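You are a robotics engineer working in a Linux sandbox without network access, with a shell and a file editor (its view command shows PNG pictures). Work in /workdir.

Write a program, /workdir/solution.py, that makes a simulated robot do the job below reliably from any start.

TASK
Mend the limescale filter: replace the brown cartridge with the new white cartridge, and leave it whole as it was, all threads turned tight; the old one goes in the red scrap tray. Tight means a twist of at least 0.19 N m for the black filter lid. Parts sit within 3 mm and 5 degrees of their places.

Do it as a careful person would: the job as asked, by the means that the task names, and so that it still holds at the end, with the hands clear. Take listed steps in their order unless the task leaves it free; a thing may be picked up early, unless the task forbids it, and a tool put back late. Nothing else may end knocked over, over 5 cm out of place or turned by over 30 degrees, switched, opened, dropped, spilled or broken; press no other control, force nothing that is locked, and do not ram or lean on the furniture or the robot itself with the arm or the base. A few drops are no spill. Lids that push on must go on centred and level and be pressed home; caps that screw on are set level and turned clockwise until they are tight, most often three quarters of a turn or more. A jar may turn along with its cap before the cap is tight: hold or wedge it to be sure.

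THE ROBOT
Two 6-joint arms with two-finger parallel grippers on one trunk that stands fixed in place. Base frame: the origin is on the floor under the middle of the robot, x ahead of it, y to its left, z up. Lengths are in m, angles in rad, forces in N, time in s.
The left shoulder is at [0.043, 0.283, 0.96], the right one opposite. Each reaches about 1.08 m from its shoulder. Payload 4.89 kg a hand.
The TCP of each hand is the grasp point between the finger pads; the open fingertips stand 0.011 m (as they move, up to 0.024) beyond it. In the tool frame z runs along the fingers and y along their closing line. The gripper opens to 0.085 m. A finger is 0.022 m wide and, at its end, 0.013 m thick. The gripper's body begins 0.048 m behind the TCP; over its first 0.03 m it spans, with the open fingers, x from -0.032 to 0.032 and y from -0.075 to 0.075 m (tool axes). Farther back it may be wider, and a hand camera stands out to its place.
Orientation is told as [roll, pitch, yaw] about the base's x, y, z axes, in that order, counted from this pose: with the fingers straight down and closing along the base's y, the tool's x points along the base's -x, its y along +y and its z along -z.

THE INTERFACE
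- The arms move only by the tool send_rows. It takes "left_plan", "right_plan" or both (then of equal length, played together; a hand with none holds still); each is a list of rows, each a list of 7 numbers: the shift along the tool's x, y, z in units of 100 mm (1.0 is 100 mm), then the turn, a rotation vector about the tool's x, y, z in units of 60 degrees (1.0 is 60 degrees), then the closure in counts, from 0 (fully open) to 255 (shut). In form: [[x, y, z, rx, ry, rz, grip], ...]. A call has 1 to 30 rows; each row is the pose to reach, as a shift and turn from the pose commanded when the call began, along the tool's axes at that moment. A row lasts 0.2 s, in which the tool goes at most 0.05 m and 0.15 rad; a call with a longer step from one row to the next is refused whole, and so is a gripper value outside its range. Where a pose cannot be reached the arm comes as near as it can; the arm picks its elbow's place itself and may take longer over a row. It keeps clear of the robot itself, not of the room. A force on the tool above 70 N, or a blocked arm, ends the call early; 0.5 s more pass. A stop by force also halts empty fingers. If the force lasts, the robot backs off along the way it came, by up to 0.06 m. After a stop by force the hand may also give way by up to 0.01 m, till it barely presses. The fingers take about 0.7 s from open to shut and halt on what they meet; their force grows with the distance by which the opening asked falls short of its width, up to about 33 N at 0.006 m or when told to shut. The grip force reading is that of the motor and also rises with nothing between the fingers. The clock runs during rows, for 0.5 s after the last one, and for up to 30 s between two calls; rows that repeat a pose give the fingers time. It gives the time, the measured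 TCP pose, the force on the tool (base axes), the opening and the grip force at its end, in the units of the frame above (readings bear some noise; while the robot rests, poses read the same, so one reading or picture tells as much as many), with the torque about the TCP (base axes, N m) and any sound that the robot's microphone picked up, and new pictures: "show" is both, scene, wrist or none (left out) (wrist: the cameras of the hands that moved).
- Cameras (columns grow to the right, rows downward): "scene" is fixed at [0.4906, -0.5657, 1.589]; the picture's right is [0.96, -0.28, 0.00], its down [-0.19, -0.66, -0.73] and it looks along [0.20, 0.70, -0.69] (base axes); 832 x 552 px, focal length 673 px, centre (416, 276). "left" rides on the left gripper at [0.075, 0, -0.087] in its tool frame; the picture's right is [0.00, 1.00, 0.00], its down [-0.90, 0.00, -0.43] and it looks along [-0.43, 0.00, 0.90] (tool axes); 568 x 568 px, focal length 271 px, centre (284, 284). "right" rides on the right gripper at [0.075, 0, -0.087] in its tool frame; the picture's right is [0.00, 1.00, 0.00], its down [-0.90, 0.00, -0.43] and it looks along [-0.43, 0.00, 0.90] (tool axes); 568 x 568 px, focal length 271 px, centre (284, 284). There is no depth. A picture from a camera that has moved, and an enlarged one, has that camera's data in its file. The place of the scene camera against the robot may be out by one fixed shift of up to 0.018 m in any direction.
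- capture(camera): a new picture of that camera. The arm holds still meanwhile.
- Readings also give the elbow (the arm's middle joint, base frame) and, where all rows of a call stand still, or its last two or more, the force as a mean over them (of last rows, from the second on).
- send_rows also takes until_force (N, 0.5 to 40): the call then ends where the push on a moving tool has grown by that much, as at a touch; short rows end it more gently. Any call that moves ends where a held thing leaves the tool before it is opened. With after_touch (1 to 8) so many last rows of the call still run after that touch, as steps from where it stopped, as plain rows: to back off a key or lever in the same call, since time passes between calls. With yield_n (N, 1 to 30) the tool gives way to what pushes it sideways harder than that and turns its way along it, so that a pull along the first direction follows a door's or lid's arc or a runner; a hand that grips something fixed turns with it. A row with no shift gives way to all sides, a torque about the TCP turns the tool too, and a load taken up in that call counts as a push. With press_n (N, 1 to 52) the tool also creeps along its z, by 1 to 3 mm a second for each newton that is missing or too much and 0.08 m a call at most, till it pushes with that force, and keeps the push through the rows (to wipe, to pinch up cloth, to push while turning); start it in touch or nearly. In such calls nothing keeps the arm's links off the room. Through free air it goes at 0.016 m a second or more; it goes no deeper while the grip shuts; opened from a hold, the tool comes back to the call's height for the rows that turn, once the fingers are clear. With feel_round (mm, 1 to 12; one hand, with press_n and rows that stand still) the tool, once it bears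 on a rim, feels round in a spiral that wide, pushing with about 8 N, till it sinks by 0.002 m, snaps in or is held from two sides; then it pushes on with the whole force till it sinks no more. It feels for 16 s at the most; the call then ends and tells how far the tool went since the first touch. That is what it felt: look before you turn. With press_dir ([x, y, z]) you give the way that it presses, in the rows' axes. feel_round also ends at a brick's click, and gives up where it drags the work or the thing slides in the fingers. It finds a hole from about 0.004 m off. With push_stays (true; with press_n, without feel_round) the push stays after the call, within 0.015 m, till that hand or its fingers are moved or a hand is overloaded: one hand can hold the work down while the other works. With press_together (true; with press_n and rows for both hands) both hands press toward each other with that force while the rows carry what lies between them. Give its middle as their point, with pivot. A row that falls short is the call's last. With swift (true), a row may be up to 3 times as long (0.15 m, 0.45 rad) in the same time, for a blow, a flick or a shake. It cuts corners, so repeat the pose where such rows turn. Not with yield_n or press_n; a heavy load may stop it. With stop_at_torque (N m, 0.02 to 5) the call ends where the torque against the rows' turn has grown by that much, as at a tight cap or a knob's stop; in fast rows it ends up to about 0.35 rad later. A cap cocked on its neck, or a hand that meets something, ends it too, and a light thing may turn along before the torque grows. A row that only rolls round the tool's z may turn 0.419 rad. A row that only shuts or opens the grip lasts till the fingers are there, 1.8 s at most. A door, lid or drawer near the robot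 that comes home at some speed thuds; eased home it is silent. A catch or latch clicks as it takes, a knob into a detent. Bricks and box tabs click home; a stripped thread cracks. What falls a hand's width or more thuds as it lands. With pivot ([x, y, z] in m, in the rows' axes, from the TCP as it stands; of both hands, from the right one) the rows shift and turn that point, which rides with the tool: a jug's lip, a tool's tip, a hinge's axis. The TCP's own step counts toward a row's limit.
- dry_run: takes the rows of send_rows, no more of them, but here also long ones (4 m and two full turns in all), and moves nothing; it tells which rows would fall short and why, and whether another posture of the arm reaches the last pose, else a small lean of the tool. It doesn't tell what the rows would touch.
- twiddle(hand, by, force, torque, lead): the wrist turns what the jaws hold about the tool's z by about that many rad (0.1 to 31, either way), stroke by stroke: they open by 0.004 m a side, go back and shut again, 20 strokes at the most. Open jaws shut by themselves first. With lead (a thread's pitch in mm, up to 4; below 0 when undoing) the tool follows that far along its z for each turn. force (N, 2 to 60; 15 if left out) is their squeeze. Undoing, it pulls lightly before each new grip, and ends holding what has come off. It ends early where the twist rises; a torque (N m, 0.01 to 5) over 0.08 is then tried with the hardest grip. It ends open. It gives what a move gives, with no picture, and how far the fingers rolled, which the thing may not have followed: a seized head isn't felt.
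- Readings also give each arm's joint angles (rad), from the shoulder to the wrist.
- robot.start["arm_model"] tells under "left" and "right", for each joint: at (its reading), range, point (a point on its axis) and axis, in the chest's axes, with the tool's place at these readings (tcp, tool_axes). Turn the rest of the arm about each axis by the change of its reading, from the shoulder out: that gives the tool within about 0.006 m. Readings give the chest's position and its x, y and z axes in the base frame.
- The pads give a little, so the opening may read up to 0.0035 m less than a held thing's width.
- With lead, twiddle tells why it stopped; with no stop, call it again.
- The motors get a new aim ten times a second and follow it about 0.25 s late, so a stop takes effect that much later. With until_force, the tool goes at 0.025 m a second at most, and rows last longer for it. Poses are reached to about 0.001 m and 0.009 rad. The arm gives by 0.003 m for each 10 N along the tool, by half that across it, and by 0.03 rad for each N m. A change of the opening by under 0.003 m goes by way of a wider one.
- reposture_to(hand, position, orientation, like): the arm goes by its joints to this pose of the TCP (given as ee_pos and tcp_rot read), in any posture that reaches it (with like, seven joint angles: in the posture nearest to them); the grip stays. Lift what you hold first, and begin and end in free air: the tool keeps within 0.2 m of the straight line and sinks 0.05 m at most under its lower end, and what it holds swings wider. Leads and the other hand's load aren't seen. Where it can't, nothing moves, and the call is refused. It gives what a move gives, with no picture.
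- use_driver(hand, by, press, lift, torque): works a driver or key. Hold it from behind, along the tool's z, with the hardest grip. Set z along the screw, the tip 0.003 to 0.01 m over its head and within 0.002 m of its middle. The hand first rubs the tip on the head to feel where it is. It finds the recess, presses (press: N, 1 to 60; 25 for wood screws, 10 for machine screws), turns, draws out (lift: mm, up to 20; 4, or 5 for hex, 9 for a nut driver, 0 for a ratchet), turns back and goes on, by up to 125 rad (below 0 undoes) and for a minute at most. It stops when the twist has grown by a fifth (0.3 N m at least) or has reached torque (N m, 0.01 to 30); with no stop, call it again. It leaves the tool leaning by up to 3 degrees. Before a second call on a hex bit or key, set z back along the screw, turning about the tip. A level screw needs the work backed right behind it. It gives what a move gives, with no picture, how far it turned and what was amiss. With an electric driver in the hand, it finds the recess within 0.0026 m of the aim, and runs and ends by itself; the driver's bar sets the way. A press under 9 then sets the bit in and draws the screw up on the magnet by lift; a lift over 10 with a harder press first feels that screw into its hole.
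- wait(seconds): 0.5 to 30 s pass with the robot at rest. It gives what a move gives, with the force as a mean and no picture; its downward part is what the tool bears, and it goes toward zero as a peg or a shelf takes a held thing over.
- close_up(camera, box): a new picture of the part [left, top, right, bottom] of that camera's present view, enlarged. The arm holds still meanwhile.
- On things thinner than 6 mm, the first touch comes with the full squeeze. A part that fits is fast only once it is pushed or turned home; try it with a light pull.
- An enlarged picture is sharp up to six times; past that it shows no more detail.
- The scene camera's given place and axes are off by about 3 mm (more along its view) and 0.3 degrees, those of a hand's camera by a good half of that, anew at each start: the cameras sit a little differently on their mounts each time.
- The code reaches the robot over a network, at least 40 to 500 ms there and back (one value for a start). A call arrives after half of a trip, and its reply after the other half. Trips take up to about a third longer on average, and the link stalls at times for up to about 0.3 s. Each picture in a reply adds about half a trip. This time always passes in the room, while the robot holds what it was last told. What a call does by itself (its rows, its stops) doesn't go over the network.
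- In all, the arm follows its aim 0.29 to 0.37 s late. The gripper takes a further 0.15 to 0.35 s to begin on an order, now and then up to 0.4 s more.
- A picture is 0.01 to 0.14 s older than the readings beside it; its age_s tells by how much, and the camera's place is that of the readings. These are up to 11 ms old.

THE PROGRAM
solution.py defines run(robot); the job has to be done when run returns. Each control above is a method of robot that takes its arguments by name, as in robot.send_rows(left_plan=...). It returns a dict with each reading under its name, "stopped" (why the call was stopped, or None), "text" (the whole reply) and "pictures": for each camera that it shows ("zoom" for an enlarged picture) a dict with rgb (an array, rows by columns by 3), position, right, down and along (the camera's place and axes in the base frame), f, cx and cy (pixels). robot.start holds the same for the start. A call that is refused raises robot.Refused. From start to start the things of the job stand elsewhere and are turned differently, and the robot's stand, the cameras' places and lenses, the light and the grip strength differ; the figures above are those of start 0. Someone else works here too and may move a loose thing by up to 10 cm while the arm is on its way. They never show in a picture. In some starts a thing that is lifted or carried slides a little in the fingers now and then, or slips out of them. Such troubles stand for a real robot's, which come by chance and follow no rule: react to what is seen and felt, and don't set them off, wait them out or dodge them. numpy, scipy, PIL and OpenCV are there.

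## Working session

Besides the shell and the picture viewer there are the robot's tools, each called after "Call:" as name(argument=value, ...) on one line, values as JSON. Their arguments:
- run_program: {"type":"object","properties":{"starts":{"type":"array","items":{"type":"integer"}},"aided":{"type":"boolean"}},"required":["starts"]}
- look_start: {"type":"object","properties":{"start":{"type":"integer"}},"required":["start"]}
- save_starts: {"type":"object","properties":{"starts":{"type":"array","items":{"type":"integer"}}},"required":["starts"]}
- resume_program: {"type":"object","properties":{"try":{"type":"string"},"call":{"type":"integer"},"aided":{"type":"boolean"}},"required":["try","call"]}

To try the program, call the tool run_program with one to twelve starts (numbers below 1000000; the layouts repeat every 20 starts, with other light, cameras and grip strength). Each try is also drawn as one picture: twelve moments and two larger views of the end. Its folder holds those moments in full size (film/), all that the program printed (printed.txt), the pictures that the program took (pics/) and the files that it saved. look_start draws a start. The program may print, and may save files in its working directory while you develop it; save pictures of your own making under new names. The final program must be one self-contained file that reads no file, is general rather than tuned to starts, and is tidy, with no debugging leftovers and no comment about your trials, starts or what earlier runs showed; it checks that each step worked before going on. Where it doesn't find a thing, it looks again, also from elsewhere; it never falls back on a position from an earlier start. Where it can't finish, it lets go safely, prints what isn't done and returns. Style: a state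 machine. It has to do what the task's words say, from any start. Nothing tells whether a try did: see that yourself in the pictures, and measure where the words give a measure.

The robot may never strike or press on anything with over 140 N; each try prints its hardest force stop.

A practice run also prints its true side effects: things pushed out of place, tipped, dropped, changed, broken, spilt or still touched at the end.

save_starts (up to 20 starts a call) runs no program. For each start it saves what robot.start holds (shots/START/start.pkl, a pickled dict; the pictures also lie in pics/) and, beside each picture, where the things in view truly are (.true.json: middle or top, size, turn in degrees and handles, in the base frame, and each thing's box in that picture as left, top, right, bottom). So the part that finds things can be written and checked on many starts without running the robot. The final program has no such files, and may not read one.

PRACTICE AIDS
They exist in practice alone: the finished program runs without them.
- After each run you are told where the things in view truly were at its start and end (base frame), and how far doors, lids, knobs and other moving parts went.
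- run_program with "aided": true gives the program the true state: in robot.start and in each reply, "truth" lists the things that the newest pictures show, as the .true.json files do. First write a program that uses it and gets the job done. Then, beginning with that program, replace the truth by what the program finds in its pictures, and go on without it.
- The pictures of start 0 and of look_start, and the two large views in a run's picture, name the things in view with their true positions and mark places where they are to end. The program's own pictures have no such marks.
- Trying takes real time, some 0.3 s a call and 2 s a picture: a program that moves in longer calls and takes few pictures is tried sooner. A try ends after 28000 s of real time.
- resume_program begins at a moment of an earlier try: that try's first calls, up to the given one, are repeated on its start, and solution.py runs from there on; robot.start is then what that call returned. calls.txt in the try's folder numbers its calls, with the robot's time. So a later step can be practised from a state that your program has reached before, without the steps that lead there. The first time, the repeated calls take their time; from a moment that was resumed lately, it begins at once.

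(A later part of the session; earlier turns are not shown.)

```bash
cd /workdir && cat dev/main.py
```

```text
class Setback(Exception):
    """A step went wrong; the job can go on after a fresh look."""


class Unfinished(Exception):
    """The job can't be completed."""


@dataclass
class Pose:
    """A place of the TCP, the hand's heading and how far its fingers lean forward along it."""

    position: np.ndarray
    yaw: float
    lean: float = 0.0

    @property
    def axes(self):
        return tool_axes([0.0, -self.lean, self.yaw])

    def shifted(self, by):
        return replace(self, position=self.position + by)

    def at_height(self, z):
        return self.shifted(UP * (z - self.position[2]))

    def at_least(self, z):
        return self.at_height(max(z, self.position[2]))

    def toward(self, goal, share):
        ends = (self.position, goal.position), (self.yaw, goal.yaw), (self.lean, goal.lean)
        return Pose(*(start + share * (end - start) for start, end in ends))


def eased(rows):
    """The shares of a way of so many full-speed rows, with a soft start and end."""
    for number in count(max(1, int(np.ceil(rows)))):
        k = np.arange(1, number + 1)
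        speed = np.minimum(1, np.minimum(k / 2, k[::-1] / 3))
        if speed.sum() >= rows:
            return np.r_[np.cumsum(speed) / speed.sum(), 1, 1]


def between(one, other):
    """The shift and turn from one (pose, axes) to another, in the axes of the first."""
    return (other[0].position - one[0].position) @ one[1], Rotation.from_matrix(one[1].T @ other[1]).as_rotvec()


def in_hand(part, position, axes):
    """A part in the frame of the tool whose jaws have centred it."""
    centred = np.array([1.0, 0.0, 1.0])
    return Part(part.shape, (part.foot - position) @ axes * centred, unit(part.axis @ axes * centred))


def in_room(load, position, axes):
    """A held part in the base frame."""
    return Part(load.shape, position + axes @ load.foot, axes @ load.axis)


OPEN = 0.085
LEAST_SLACK = 0.003


class Hand:
    """One arm with its gripper and camera."""

    def __init__(self, robot, side):
        self.robot, self.side = robot, side
        self.sign = 1 if side == "left" else -1
        self.shoulder = np.add(robot.start["chest position"], robot.start["arm_model"][side]["point"][0])
        self.mount = np.array([0.075, 0.0, -0.087])
        self.closure = 0
        self.load = None
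        self.read(robot.start, adopt=True)

    def read(self, reply, adopt):
        """Takes in the readings and, where told, adopts the measured pose as the commanded one."""
        readings = {key.split("_", 1)[1]: value for key, value in reply.items() if key.startswith(self.side + "_")}
        self.tcp, self.axes = np.array(readings["ee_pos"]), tool_axes(readings["tcp_rot"])
        self.opening = readings["grip_width"]
        self.force = np.array(readings.get("mean force", readings["ft_force"]))
        self.moment = np.array(readings["moment"])
        if adopt:
            _, pitch, yaw = readings["tcp_rot"]
            turns = round((self.radial(self.tcp) + self.sign * readings["joint angles"][6] - yaw) / (2 * np.pi))
            self.aim, self.aim_axes = Pose(self.tcp, yaw + 2 * np.pi * turns, -pitch), self.axes

    @property
    def twist(self):
        return abs(self.moment[2])

    @property
    def holding(self):
        return in_room(self.load, self.tcp, self.axes)

    def radial(self, point):
        """The heading of the arm when it reaches over the point."""
        way = (point - self.shoulder)[:2]
        return np.arctan2(way[1], way[0]) + self.sign * np.arcsin(0.134 / max(np.linalg.norm(way), 0.2))

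    def slack(self, position, axes):
        """How much farther the arm could stretch at this pose."""
        centre = position - 0.242 * axes[:, 2]
        ahead = heading(self.radial(centre))
        wrist = centre - 0.1 * unit(np.cross(np.cross(ahead, UP), axes[:, 2])) - self.shoulder
        return 0.817 - np.hypot(wrist @ ahead, wrist[2])

    def outward_tilt(self, pose):
        """The least outward tilt of the fingers that brings a pose within reach."""
        hinge = np.cross(heading(self.radial(pose.position)), UP)
        for angle in np.arange(0, 0.9, 0.01):
            if self.slack(pose.position, Rotation.from_rotvec(hinge * angle).as_matrix() @ pose.axes) >= LEAST_SLACK:
                return hinge * angle
        raise Setback("a place is out of reach")

    def send(self, steps, show="none", **limits):
        """Plays (shift, turn) steps in the tool's axes. Only the given limits may stop them."""
        rows = [[*map(float, np.r_[shift * 10, turn * 3 / np.pi]), self.closure] for shift, turn in steps]
        reply = self.robot.send_rows(**{f"{self.side}_plan": rows}, show=show, **limits)
        stop = reply["stopped"] or ""
        self.read(reply, adopt=bool(stop))
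        if self.load and (self.opening < 0.03 or "left the tool" in stop):
            self.load = None
            raise Setback("the part slipped out of the fingers")
        if stop and not (limits and "asked" in stop):
            raise Setback(stop)
        return reply

    def move(self, goal, step=0.045, lift=lambda pose: pose, **limits):
        """Goes straight to a pose, except where lift raises the way, and tells whether a touch stopped it."""
        start, knots = self.aim, np.linspace(0, 1, 5)
        tilts = [Rotation.from_matrix(self.aim_axes @ start.axes.T).as_rotvec()]
        tilts = np.array(tilts + [self.outward_tilt(lift(start.toward(goal, knot))) for knot in knots[1:]])

        def pose_at(share):
            pose = lift(start.toward(goal, share)) if share else start
            tilt = Rotation.from_rotvec([np.interp(share, knots, part) for part in tilts.T])
            return pose, tilt.as_matrix() @ pose.axes

        samples = np.linspace(0, 1, 41)
        ways = [between(pose_at(one), pose_at(other)) for one, other in pairwise(samples)]
        rows = np.r_[0, np.cumsum(np.max(np.linalg.norm(ways, axis=2) / [step, 0.14], axis=1) + 1e-6)]
        shares = np.interp(eased(rows[-1]) * rows[-1], rows, samples)
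        for leg in np.array_split(shares, np.ceil(len(shares) / 26)):
            if self.send([between((self.aim, self.aim_axes), pose_at(share)) for share in leg], **limits)["stopped"]:
                way = goal.position - start.position
                self.aim, self.aim_axes = pose_at((self.tcp - start.position) @ way / (way @ way))
                return True
            self.aim, self.aim_axes = pose_at(leg[-1])
        if np.linalg.norm(self.force) < 2.5:
            self.correct_drift()
        return False

    def correct_drift(self):
        """Draws the reckoned aim part of the way toward the readings, which also bear the joints' friction."""
        turn = Rotation.from_matrix(self.axes @ self.aim_axes.T).as_rotvec()
        self.aim = self.aim.shifted(0.35 * (self.tcp - self.aim.position))
        self.aim_axes = Rotation.from_rotvec(0.35 * turn).as_matrix() @ self.aim_axes

    def line_up(self, point):
        """Trims the hand sideways till the held part's foot, or else the TCP, is over the point."""
        for _ in range(3):
            error = (point - (self.holding.foot if self.load else self.tcp)) * [1, 1, 0]
            if np.linalg.norm(error) > 0.0008:
                self.move(self.aim.shifted(0.9 * error))

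    def feel(self, goal, step=0.005):
        """Goes slowly toward a pose and tells whether it touched something."""
        return self.move(goal, step, until_force=5)

    def spin(self, angle, sink=0.0, step=0.41, **limits):
        """Rolls the upright hand clockwise while it sinks, and tells whether a limit stopped it."""
        shift, turn = np.array([0.0, 0.0, sink]), np.array([0.0, 0.0, angle])
        if self.send([(shift * share, turn * share) for share in eased(abs(angle) / step)], **limits)["stopped"]:
            return True
        self.aim = Pose(self.aim.position + self.aim_axes @ shift, self.aim.yaw - angle, self.aim.lean)
        self.aim_axes = self.aim_axes @ Rotation.from_rotvec(turn).as_matrix()
        return False

    def rest(self, rows=1, show="none"):
        return self.send([(np.zeros(3), np.zeros(3))] * rows, show)

    def open(self, width=OPEN):
        self.load = None
        closure = round(255 * (1 - min(width / OPEN, 1)))
        if closure != self.closure:
            self.closure = closure
            self.rest()

    def clasp(self, width):
        self.open(0.0)
        if abs(self.opening - width) > 0.005:
            raise Setback("the fingers missed the part")

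    def contact(self, z):
        """Where on the level z the held part bears, told by force and torque under a light push."""
        self.move(self.aim.shifted(-UP * 0.003), 0.002)
        readings = []
        for _ in range(3):
            self.rest(3)
            readings.append((self.force, self.moment))
        force, moment = np.mean(readings, axis=0)
        down = UP * (z - self.tcp[2])
        return self.tcp + down + np.cross(UP, moment - np.cross(down, force)) / max(force[2], 1.0)

    def look(self):
        picture = self.rest(show="wrist")["pictures"][self.side]
        return View(picture, self.tcp, self.axes, self.opening, self.mount)

    def park(self):
        home = Pose(self.shoulder + [0.44, 0.0, 0.19], 0.0)
        if np.linalg.norm(self.aim.position - home.position) > 0.01:
            self.move(home)


UPRIGHT = 0.12
INVERTED = 2.3
LYING = {CARTRIDGE: np.pi / 2, LID: 1.81}
SHAPES = {"black lid": LID, "brown cartridge": CARTRIDGE, "white cartridge": CARTRIDGE}
COVER, OLD, NEW = SHAPES
SWING = 2.45
TIGHT = 0.3
TURNS = (0, 0.5, -0.5, 1, -1, 1.5, -1.5)
LEANS = (0, 0.1, 0.2, 0.3, 0.45, 0.6, -0.2, -0.45, -0.65, -0.8, -0.9, -1.0)

PLAY = 0.02
HEADROOM = 0.025
VIEW_HEIGHT = 0.185


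def discs(part, side):
    """A part as level discs: rows of x, y, radius and the height of the top (side 1) or bottom (side -1)."""
    radius = max(r for _, rings in part.shape for r, _ in rings)
    centres = part.foot + np.outer(np.linspace(0, part.height, 5), part.axis)
    return np.c_[centres[:, :2], np.full(5, radius), centres[:, 2] + side * radius * np.sin(part.tilt)]


def hand_discs(pose, opening):
    """The undersides of the fingertips, knuckles, body, camera and wrist, as level discs."""
    pairs = (opening / 2 + 0.005, 0.006, 0.011), (opening / 2 + 0.02, -0.03, 0.02), (0.045, -0.065, 0.033)
    balls = [[0, side * y, z, radius] for y, z, radius in pairs for side in (-1, 1)]
    balls = np.array(balls + [[0.075, 0, -0.087, 0.035], [0, 0, -0.15, 0.045], [0, 0, -0.24, 0.06]])
    centres = pose.position + balls[:, :3] @ pose.axes.T
    return np.c_[centres[:, :2], balls[:, 3], centres[:, 2] - balls[:, 3]]


def clearances(moving, obstacles):
    """How far each moving disc is beside each obstacle, and how far above it."""
    return apart(moving[:, None], obstacles) - moving[:, 2:3] - obstacles[:, 2], moving[:, 3:] - obstacles[:, 3]


def lifted_clear(pose, load, obstacles):
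    """The pose, raised where needed so that the hand and its load pass over the obstacles."""
    part = in_room(load, pose.position, pose.axes)
    beside, above = clearances(np.vstack([hand_discs(pose, grip_on(part)[1]), discs(part, -1)]), obstacles)
    return pose.shifted(UP * np.max(HEADROOM - above - 1.2 * np.maximum(beside - 0.015, 0), initial=0))


def grip_on(part):
    """The point of a part that the middle of the pads is to meet, and the part's width there."""
    if part.shape == CARTRIDGE:
        depth, width = 0.008 + 0.012 * np.sin(part.tilt), 0.041
    else:
        depth, width = 0.015, 0.0536 if part.tilt < INVERTED else 0.066
    return part.foot + part.axis * (part.height - depth if part.tilt < INVERTED else depth), width


def grasps(hand, part):
    """The poses that grip a part with the jaws square to its axis."""
    yaws, shifts = hand.radial(part.middle) + np.array(TURNS + (2.3, -2.3)), [0]
    if np.sin(part.tilt) > UPRIGHT:
        yaws = np.arctan2(part.axis[1], part.axis[0]) + np.pi * np.arange(-1, 2)
    if part.shape == CARTRIDGE and np.sin(part.tilt) > 0.85:
        shifts = [0, 0.025, 0.055]
    for shift, yaw, lean in product(shifts, yaws, LEANS):
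        pose = Pose(grip_on(part)[0] - part.axis * shift, yaw, lean)
        if shift * abs(lean) <= 0.02:
            yield pose.shifted(-0.01 * pose.axes[:, 2])


def releases(hand, load, goal):
    """The poses that put a held part at its goal."""
    tilt_in_hand = np.arctan2(-load.axis[0], -load.axis[2])
    turns = TURNS
    if goal.pointing is not None:
        turns = [goal.pointing - (tilt_in_hand < 0) * np.copysign(np.pi, goal.pointing)]
    for turn in turns:
        pose = Pose(goal.place, hand.radial(goal.place) + turn, tilt_in_hand - np.copysign(goal.tilt, tilt_in_hand))
        part = resting(load.shape, goal.place, load.height / 2, pose.axes @ load.axis, goal.place[2])
        yield replace(pose, position=part.foot - pose.axes @ load.foot)


def refit(part, views):
    """Measures a part anew near its known pose; one that is nearly upright counts as upright."""
    if part.tilt > UPRIGHT:
        part = fit(part, views, 0.004, 0.003, 0.08, 9)
    if part.tilt <= UPRIGHT:
        part = fit(Part(part.shape, part.middle - UP * part.height / 2, UP), views, 0.004, 0.003, 0, 9)
    return part


@dataclass
class Goal:
    """Where a part is to rest, at what tilt and, if it matters, how its top points from the arm's heading."""

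    place: np.ndarray
    tilt: float = 0.0
    pointing: float = None


class State(Enum):
    SURVEY = auto()
    GAUGE = auto()
    CALIBRATE = auto()
    INSPECT = auto()
    UNSCREW = auto()
    TAKE_OUT = auto()
    SCRAP_OLD = auto()
    INSERT_NEW = auto()
    FIT_LID = auto()
    TIGHTEN = auto()
    RECOVER = auto()
    WITHDRAW = auto()
    END = auto()


class Job:
    """The state machine: each state's method does its step and returns the next state."""

    def __init__(self, robot):
        self.refused = robot.Refused
        self.hands = [Hand(robot, "left"), Hand(robot, "right")]
        self.hand = self.hands[1]
        self.filter = self.tray = self.occupant = self.carried = self.goal = None
        self.parts = {}
        self.views = []
        self.snags = []
        self.visits = dict.fromkeys(State, 0)
        self.uncalibrated = list(self.hands)
        self.gauged = self.scrapped = self.abandoned = self.swapped = self.tight = False

    @property
    def level(self):
        return self.filter.foot[2]

    def step(self, state):
        self.visits[state] += 1
        try:
            if self.visits[state] > {State.INSPECT: 30, State.RECOVER: 14}.get(state, 8):
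                raise Unfinished("the step keeps failing")
            return getattr(self, state.name.lower())()
        except (Setback, self.refused) as trouble:
            print(f"{state.name}: {trouble}")
            return state if state is State.WITHDRAW else State.RECOVER
        except Unfinished as reason:
            print(f"{state.name}: giving up, as {reason}")
< truncated lines 358-537 >
...l(point) + turn))
        return self.hand.look()

    def view_filter(self):
        """Looks at the filter from close above, wherever it has got to."""
        shapes, rise = ([CLOSED], 0.003) if self.uncalibrated else ([HOUSING, CLOSED, LOADED, LOOSE], 0.0)
        for _ in range(4):
            known = self.filter.foot
            view = self.hover(known)
            seen = find_filter([view], known, shapes, rise)
            close = seen.support > 0.35
            if not close:
                found = (find_filter(views, known, shapes, rise) for views in self.overviews())
                seen = next((part for part in found if part.support > 0.45), None)
                if seen is None:
                    raise Unfinished("the filter is nowhere to be seen")
                self.clear_way()
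            if self.gauged:
                seen.foot[2] = known[2]
            self.filter = seen
            if close and apart(seen.foot, known) < 0.02:
                return view
        raise Setback("the filter can't be made out")

    def find_occupant(self, view):
        """The part that is topmost on or in the housing, if any."""
        foot = self.filter.foot
        caps = [Part(CARTRIDGE[1:], foot + UP * (CARTRIDGE_SEAT + h), UP) for h in (0, 0.012, 0.025, 0.04, 0.06)]
        cap = best_fit(caps, [view], 0.003, 0.006, 0)
        if cap.support > 0.55:
            name = OLD if brownness(cap, [view]) > 0.25 else NEW
            self.parts[name] = replace(cap, shape=CARTRIDGE)
            return name
        level = [Part(LID, foot + UP * (LID_SEAT + h), UP) for h in (0, THREAD, 0.018, 0.03, 0.043)]
        askew = [Part(LID, foot + UP * 0.1, unit(UP + 0.6 * heading(turn))) for turn in np.arange(8) * np.pi / 4]
        for guesses, shift, turn in (level, 0.003, 0.06), (askew, 0.006, 0.15):
            lid = best_fit(guesses, [view], shift, 0.004, turn)
            if lid.support * blackness(lid, [view]) > 0.5:
                self.parts[COVER] = refit(lid, [view])
                return COVER
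        return None

    def candidates(self, name, views, near, span):
        """What may be the named part within a span of a place, the likeliest first."""
        if name == COVER:
            found = [part for part in find_lids(views, self.level, near, span) if part.support > 0.45]
        else:
            found = find_cartridges(views, self.level)
            found = [part for part in found if (brownness(part, views) > 0.25) == (name == OLD)]
        return [
            part
            for part in found
            if apart(part.middle, near) < span
            and -0.012 < part.lowest - self.level < 0.11
            and apart(part.middle, self.nearest(part.middle).shoulder) < 1.0
        ]

    def guesses(self, name):
        """Yields where a part may be and whether it was last seen there."""
        if name in self.parts:
            yield self.parts.pop(name), True
        for views in self.overviews():
            for part in self.candidates(name, views, self.filter.foot, 0.6)[:3]:
                yield part, False

    def examine(self, name):
        """Finds a loose part and measures it from close above."""
        for guess, known in self.guesses(name):
            within_sight = apart(guess.middle, self.hand.shoulder) < 0.93
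            self.use(self.hand if within_sight else self.nearest(guess.middle))
            views = [self.hover(guess.middle)]
            part = refit(guess, views)
            if not known or part.support < 0.55:
                views.append(self.hover(guess.middle, 1.8))
                found = self.candidates(name, views, guess.middle, 0.17)
                if not found:
                    continue
                views[0] = self.hover(found[0].middle)
                part = refit(found[0], views)
            self.parts[name] = part
            return part, views[0]
        raise Unfinished(f"the {name} is nowhere to be seen")

    def tray_middle(self):
        if self.tray is None:
            rims = (find_tray(views, self.level) for views in self.overviews())
            self.tray = next((rim for rim in rims if rim is not None), None)
            self.clear_way()
        if self.tray is None:
            raise Unfinished("the red tray is nowhere to be seen")
        return np.r_[self.tray.mean(axis=0), self.level + 0.004]

    # Planning

    def nearest(self, point):
        return min(self.hands, key=lambda hand: apart(point, hand.shoulder))

    def obstacles(self, name):
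        """All that stands in the way of handling the named part, as level discs."""
        x, y, level = self.filter.foot
        around = [part for other, part in self.parts.items() if other != name] + [replace(self.filter, shape=HOUSING)]
        rows = [discs(part, 1) for part in around] + [[[x, y, 9.0, level], [x, y, 0.07, level + 0.04]]]
        if self.tray is not None:
            sides = np.linspace(self.tray, np.roll(self.tray, 1, axis=0), 12).reshape(-1, 2)
            rows.append([[*place, 0.004, level + 0.035] for place in sides])
        return np.vstack(rows)

    def strain(self, hand, pose, load, obstacles):
        """How awkward a pose is; infinite where the arm can't go straight down to it."""
        turn, body = abs(pose.yaw - hand.radial(pose.position)), hand_discs(pose, grip_on(load)[1] + PLAY)
        if turn > 2.6 or not -1.05 < pose.lean < 0.95 or body[-1, 0] > max(pose.position[0], self.filter.foot[0]) + 0.03:
            return np.inf
        slack = min(hand.slack(end.position, pose.axes) for end in (pose, lifted_clear(pose, load, obstacles)))
        if slack < LEAST_SLACK:
            return np.inf
        gap = np.maximum(*clearances(body, obstacles)).min()
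        snagged = sum(apart(pose.position, snag) < 0.012 for snag in self.snags)
        return abs(pose.lean) + pose.lean**2 + 0.1 * turn + 10 * max(0.02 - slack, 0) + 80 * max(0.006 - gap, 0) + snagged

    def plan(self, name, goal):
        """The hand and grasp that best take a part up and bring it to its goal, if any can."""
        part, obstacles = self.parts[name], self.obstacles(name)
        best, least = None, np.inf
        for hand in self.hands:
            for grasp in grasps(hand, part):
                load = in_hand(part, grasp.position, grasp.axes)
                cost = self.strain(hand, grasp, load, obstacles) + 0.1 * (hand is not self.hand)
                cost += 4 * np.linalg.norm(grasp.position - grip_on(part)[0])
                if cost < least:
                    cost += min(self.strain(hand, pose, load, obstacles) for pose in releases(hand, load, goal))
                if cost < least:
                    best, least = (hand, grasp), cost
        return best

    def best_release(self, goal):
        hand, obstacles = self.hand, self.obstacles(self.carried)
        self.goal = goal
        return min(releases(hand, hand.load, goal), key=lambda pose: self.strain(hand, pose, hand.load, obstacles))

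    def free_spot(self, near):
        """The clearest place on the counter near a point and within the working hand's reach."""
        foot = self.filter.foot
        places, room = free_room(self.views, foot)
        cost = apart(places, near) + 15 * np.maximum(0.055 - room, 0) + (room < 0.036)
        cost += 3 * (places[..., 0] > foot[0] + 0.03) + 9 * (apart(places, self.hand.shoulder) > 0.84)
        avoided = [(foot, 0.14)] + [(part.middle, 0.12) for part in self.parts.values()]
        for place, distance in avoided + [(snag, 0.06) for snag in self.snags]:
            cost += 2 * (apart(places, place) < distance)
        return places.reshape(-1, 3)[np.argmin(cost)]

    # Handling

    def clear_way(self):
        for hand in self.hands:
            if hand is not self.hand:
                hand.park()

    def use(self, hand):
        """Makes a hand the working one, with the other out of its way."""
        self.hand = hand
        self.clear_way()

    def raised(self, pose):
        """A load is carried just clear of what is under it; the empty hand goes over everything."""
        if self.hand.load:
            return lifted_clear(pose, self.hand.load, self.obstacles(self.carried))
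        return pose.at_least(self.level + VIEW_HEIGHT)

    def rise(self):
        top = self.raised(self.hand.aim)
        if top.position[2] > self.hand.aim.position[2] + 0.003:
            self.hand.move(top, 0.025)

    def travel(self, pose):
        """Goes to the place above a pose."""
        self.rise()
        if self.hand.load:
            self.hand.move(pose.at_height(self.hand.aim.position[2] * 0), 0.025, self.raised)
        else:
            self.hand.move(self.raised(pose))

    def descend(self, pose, axis):
        """Goes down to a pose, where the hand or what it holds is to be in line with a point."""
        if self.hand.feel(pose):
            raise Setback("the hand met something on its way down")
        self.hand.line_up(axis)

    def let_go(self):
        hand = self.hand
        hand.open(max(hand.opening + 0.028, 0.06))
        self.rise()
        hand.open()

    def reach_for_lid(self, turn):
        """Brings the open hand round the lid on the housing, wound up for a stroke."""
        hand = self.nearest(self.filter.foot)
        if hand is not self.hand:
            self.use(hand)
            self.view_filter()
        lid = self.parts[COVER]
        lid.foot[:2] = self.filter.foot[:2]
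        point, width = grip_on(lid)
        grasp = Pose(point + UP * 0.01, hand.radial(point) + turn)
        self.travel(grasp)
        self.descend(grasp, point)
        if fit(lid, [hand.look()], 0.002, 0.001).support < 0.45:
            raise Setback("the filter has moved")
        return hand, width

    def wind_back(self, start, width):
        """Lets go of the lid and turns the hand back for the next stroke."""
        hand, height = self.hand, self.hand.tcp[2]
        hand.open(width + 0.018)
        hand.spin(hand.aim.yaw - start.yaw, hand.aim.position[2] - height)
        hand.line_up(self.filter.foot)

    def pick(self, name, *goals):
        """Takes up a part for the first of the goals that a hand can bring it to."""
        for self.goal in goals:
            plan = self.plan(name, self.goal)
            if plan:
                break
        else:
            raise Unfinished(f"the {name} is out of reach")
        (hand, grasp), part = plan, self.parts[name]
        width = grip_on(part)[1]
        self.use(hand)
        self.travel(grasp)
        hand.open(width + 0.028)
        self.descend(grasp, grasp.position)
        visible = part.shape[1:] if name == self.occupant else part.shape
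        seen = fit(replace(part, shape=visible), [hand.look()], 0.003, 0.001)
        if seen.support < 0.45 or apart(seen.foot, part.foot) > 0.006:
            raise Setback(f"the {name} has moved")
        hand.clasp(width)
        if not self.lift(name, replace(part, foot=(part.foot + seen.foot) / 2)):
            raise Setback(f"the {name} is stuck")

    def lift(self, name, part):
        """Raises the gripped part and tells whether it came free."""
        hand = self.hand
        self.carried, self.occupant = name, None
        hand.load = in_hand(part, hand.tcp, hand.axes)
        if hand.move(hand.aim.shifted(UP * 0.03), 0.004, until_force=8):
            self.carried = hand.load = None
            return False
        del self.parts[name]
        self.rise()
        return True

    def set_down(self, pose, leeway):
        """Lowers the held part straight down till it bears, and lets go only at about the pose's height."""
        hand, height = self.hand, pose.position[2]
        touched = hand.feel(hand.aim.at_height(height + 0.02)) or hand.feel(hand.aim.at_height(height - 0.01), 0.0025)
        if not touched or hand.tcp[2] - height > leeway:
            raise Setback(f"the {self.carried} didn't come to rest where it should")
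        self.parts[self.carried] = hand.holding
        self.carried = None
        self.let_go()

    def put_down(self, goal):
        pose = self.best_release(goal)
        self.travel(pose)
        self.bad_spots.append(goal.place)
        self.set_down(pose, 0.022)
        self.bad_spots.pop()

    def put_in_tray(self):
        for _ in range(3):
            pose = self.best_release(replace(self.goal, place=self.tray_middle()))
            self.travel(pose)
            self.tray = find_tray([self.hand.look()], self.level)
            if self.tray is None:
                break
            if apart(self.tray_middle(), self.goal.place) < 0.02:
                return self.set_down(pose, 0.022)
        raise Setback("the red tray has moved")

    def stands(self, name):
        """Tells whether a part stands upright; if not, takes it one move nearer to that."""
        part, _ = self.examine(name)
        if part.tilt <= UPRIGHT:
            return True
        spot, lying = self.free_spot(part.middle), LYING[part.shape]
        if part.tilt > INVERTED:
            self.pick(name, Goal(spot, lying), Goal(spot, np.pi))
        else:
            self.pick(name, Goal(spot), Goal(spot, lying, np.copysign(2.3, spot[1] - self.filter.foot[1])))
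        self.put_down(self.goal)
        return False

    def bring_over_housing(self, name, seat):
        """Carries a part over the housing, sees how it sits in the fingers and gives the pose that seats it."""
        self.pick(name, Goal(self.filter.foot + UP * seat))
        hand = self.hand
        self.travel(self.best_release(Goal(self.filter.foot + UP * seat)))
        view = hand.look()
        body = fit(replace(self.filter, shape=HOUSING[:2]), [view], 0.003)
        if body.support < 0.22 or apart(body.foot, self.filter.foot) > 0.004:
            raise Setback("the filter has moved")
        held = fit(replace(hand.holding, shape=HELD_CARTRIDGE if name == NEW else LID), [view], 0.002, 0.004, 0.04, 10)
        hand.load = in_hand(replace(held, shape=SHAPES[name]), hand.tcp, hand.axes)
        if held.support < 0.3 or held.tilt > 0.2:
            raise Setback(f"the {name} sits askew in the fingers")
        pose = self.best_release(self.goal)
        self.travel(pose)
        return pose

    def enter_bore(self, seated):
        """Leads the held cartridge's foot past the rim, stepping away from wherever it bears on it."""
        hand, mouth = self.hand, self.filter.foot + UP * RIM
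        at_rim = seated.position[2] + RIM - CARTRIDGE_SEAT
        self.descend(seated.at_height(at_rim + 0.007), mouth)
        for _ in range(8):
            if not hand.feel(hand.aim.at_height(at_rim - 0.014), 0.002):
                return
            away = unit(mouth - hand.contact(mouth[2]))
            hand.move(hand.aim.shifted(UP * 0.007))
            hand.move(hand.aim.shifted(away * 0.002))
        raise Setback("the cartridge doesn't find the bore")


def run(robot):
    job, state = Job(robot), State.SURVEY
    while state is not State.END:
        state = job.step(state)
    print(job.report())
```

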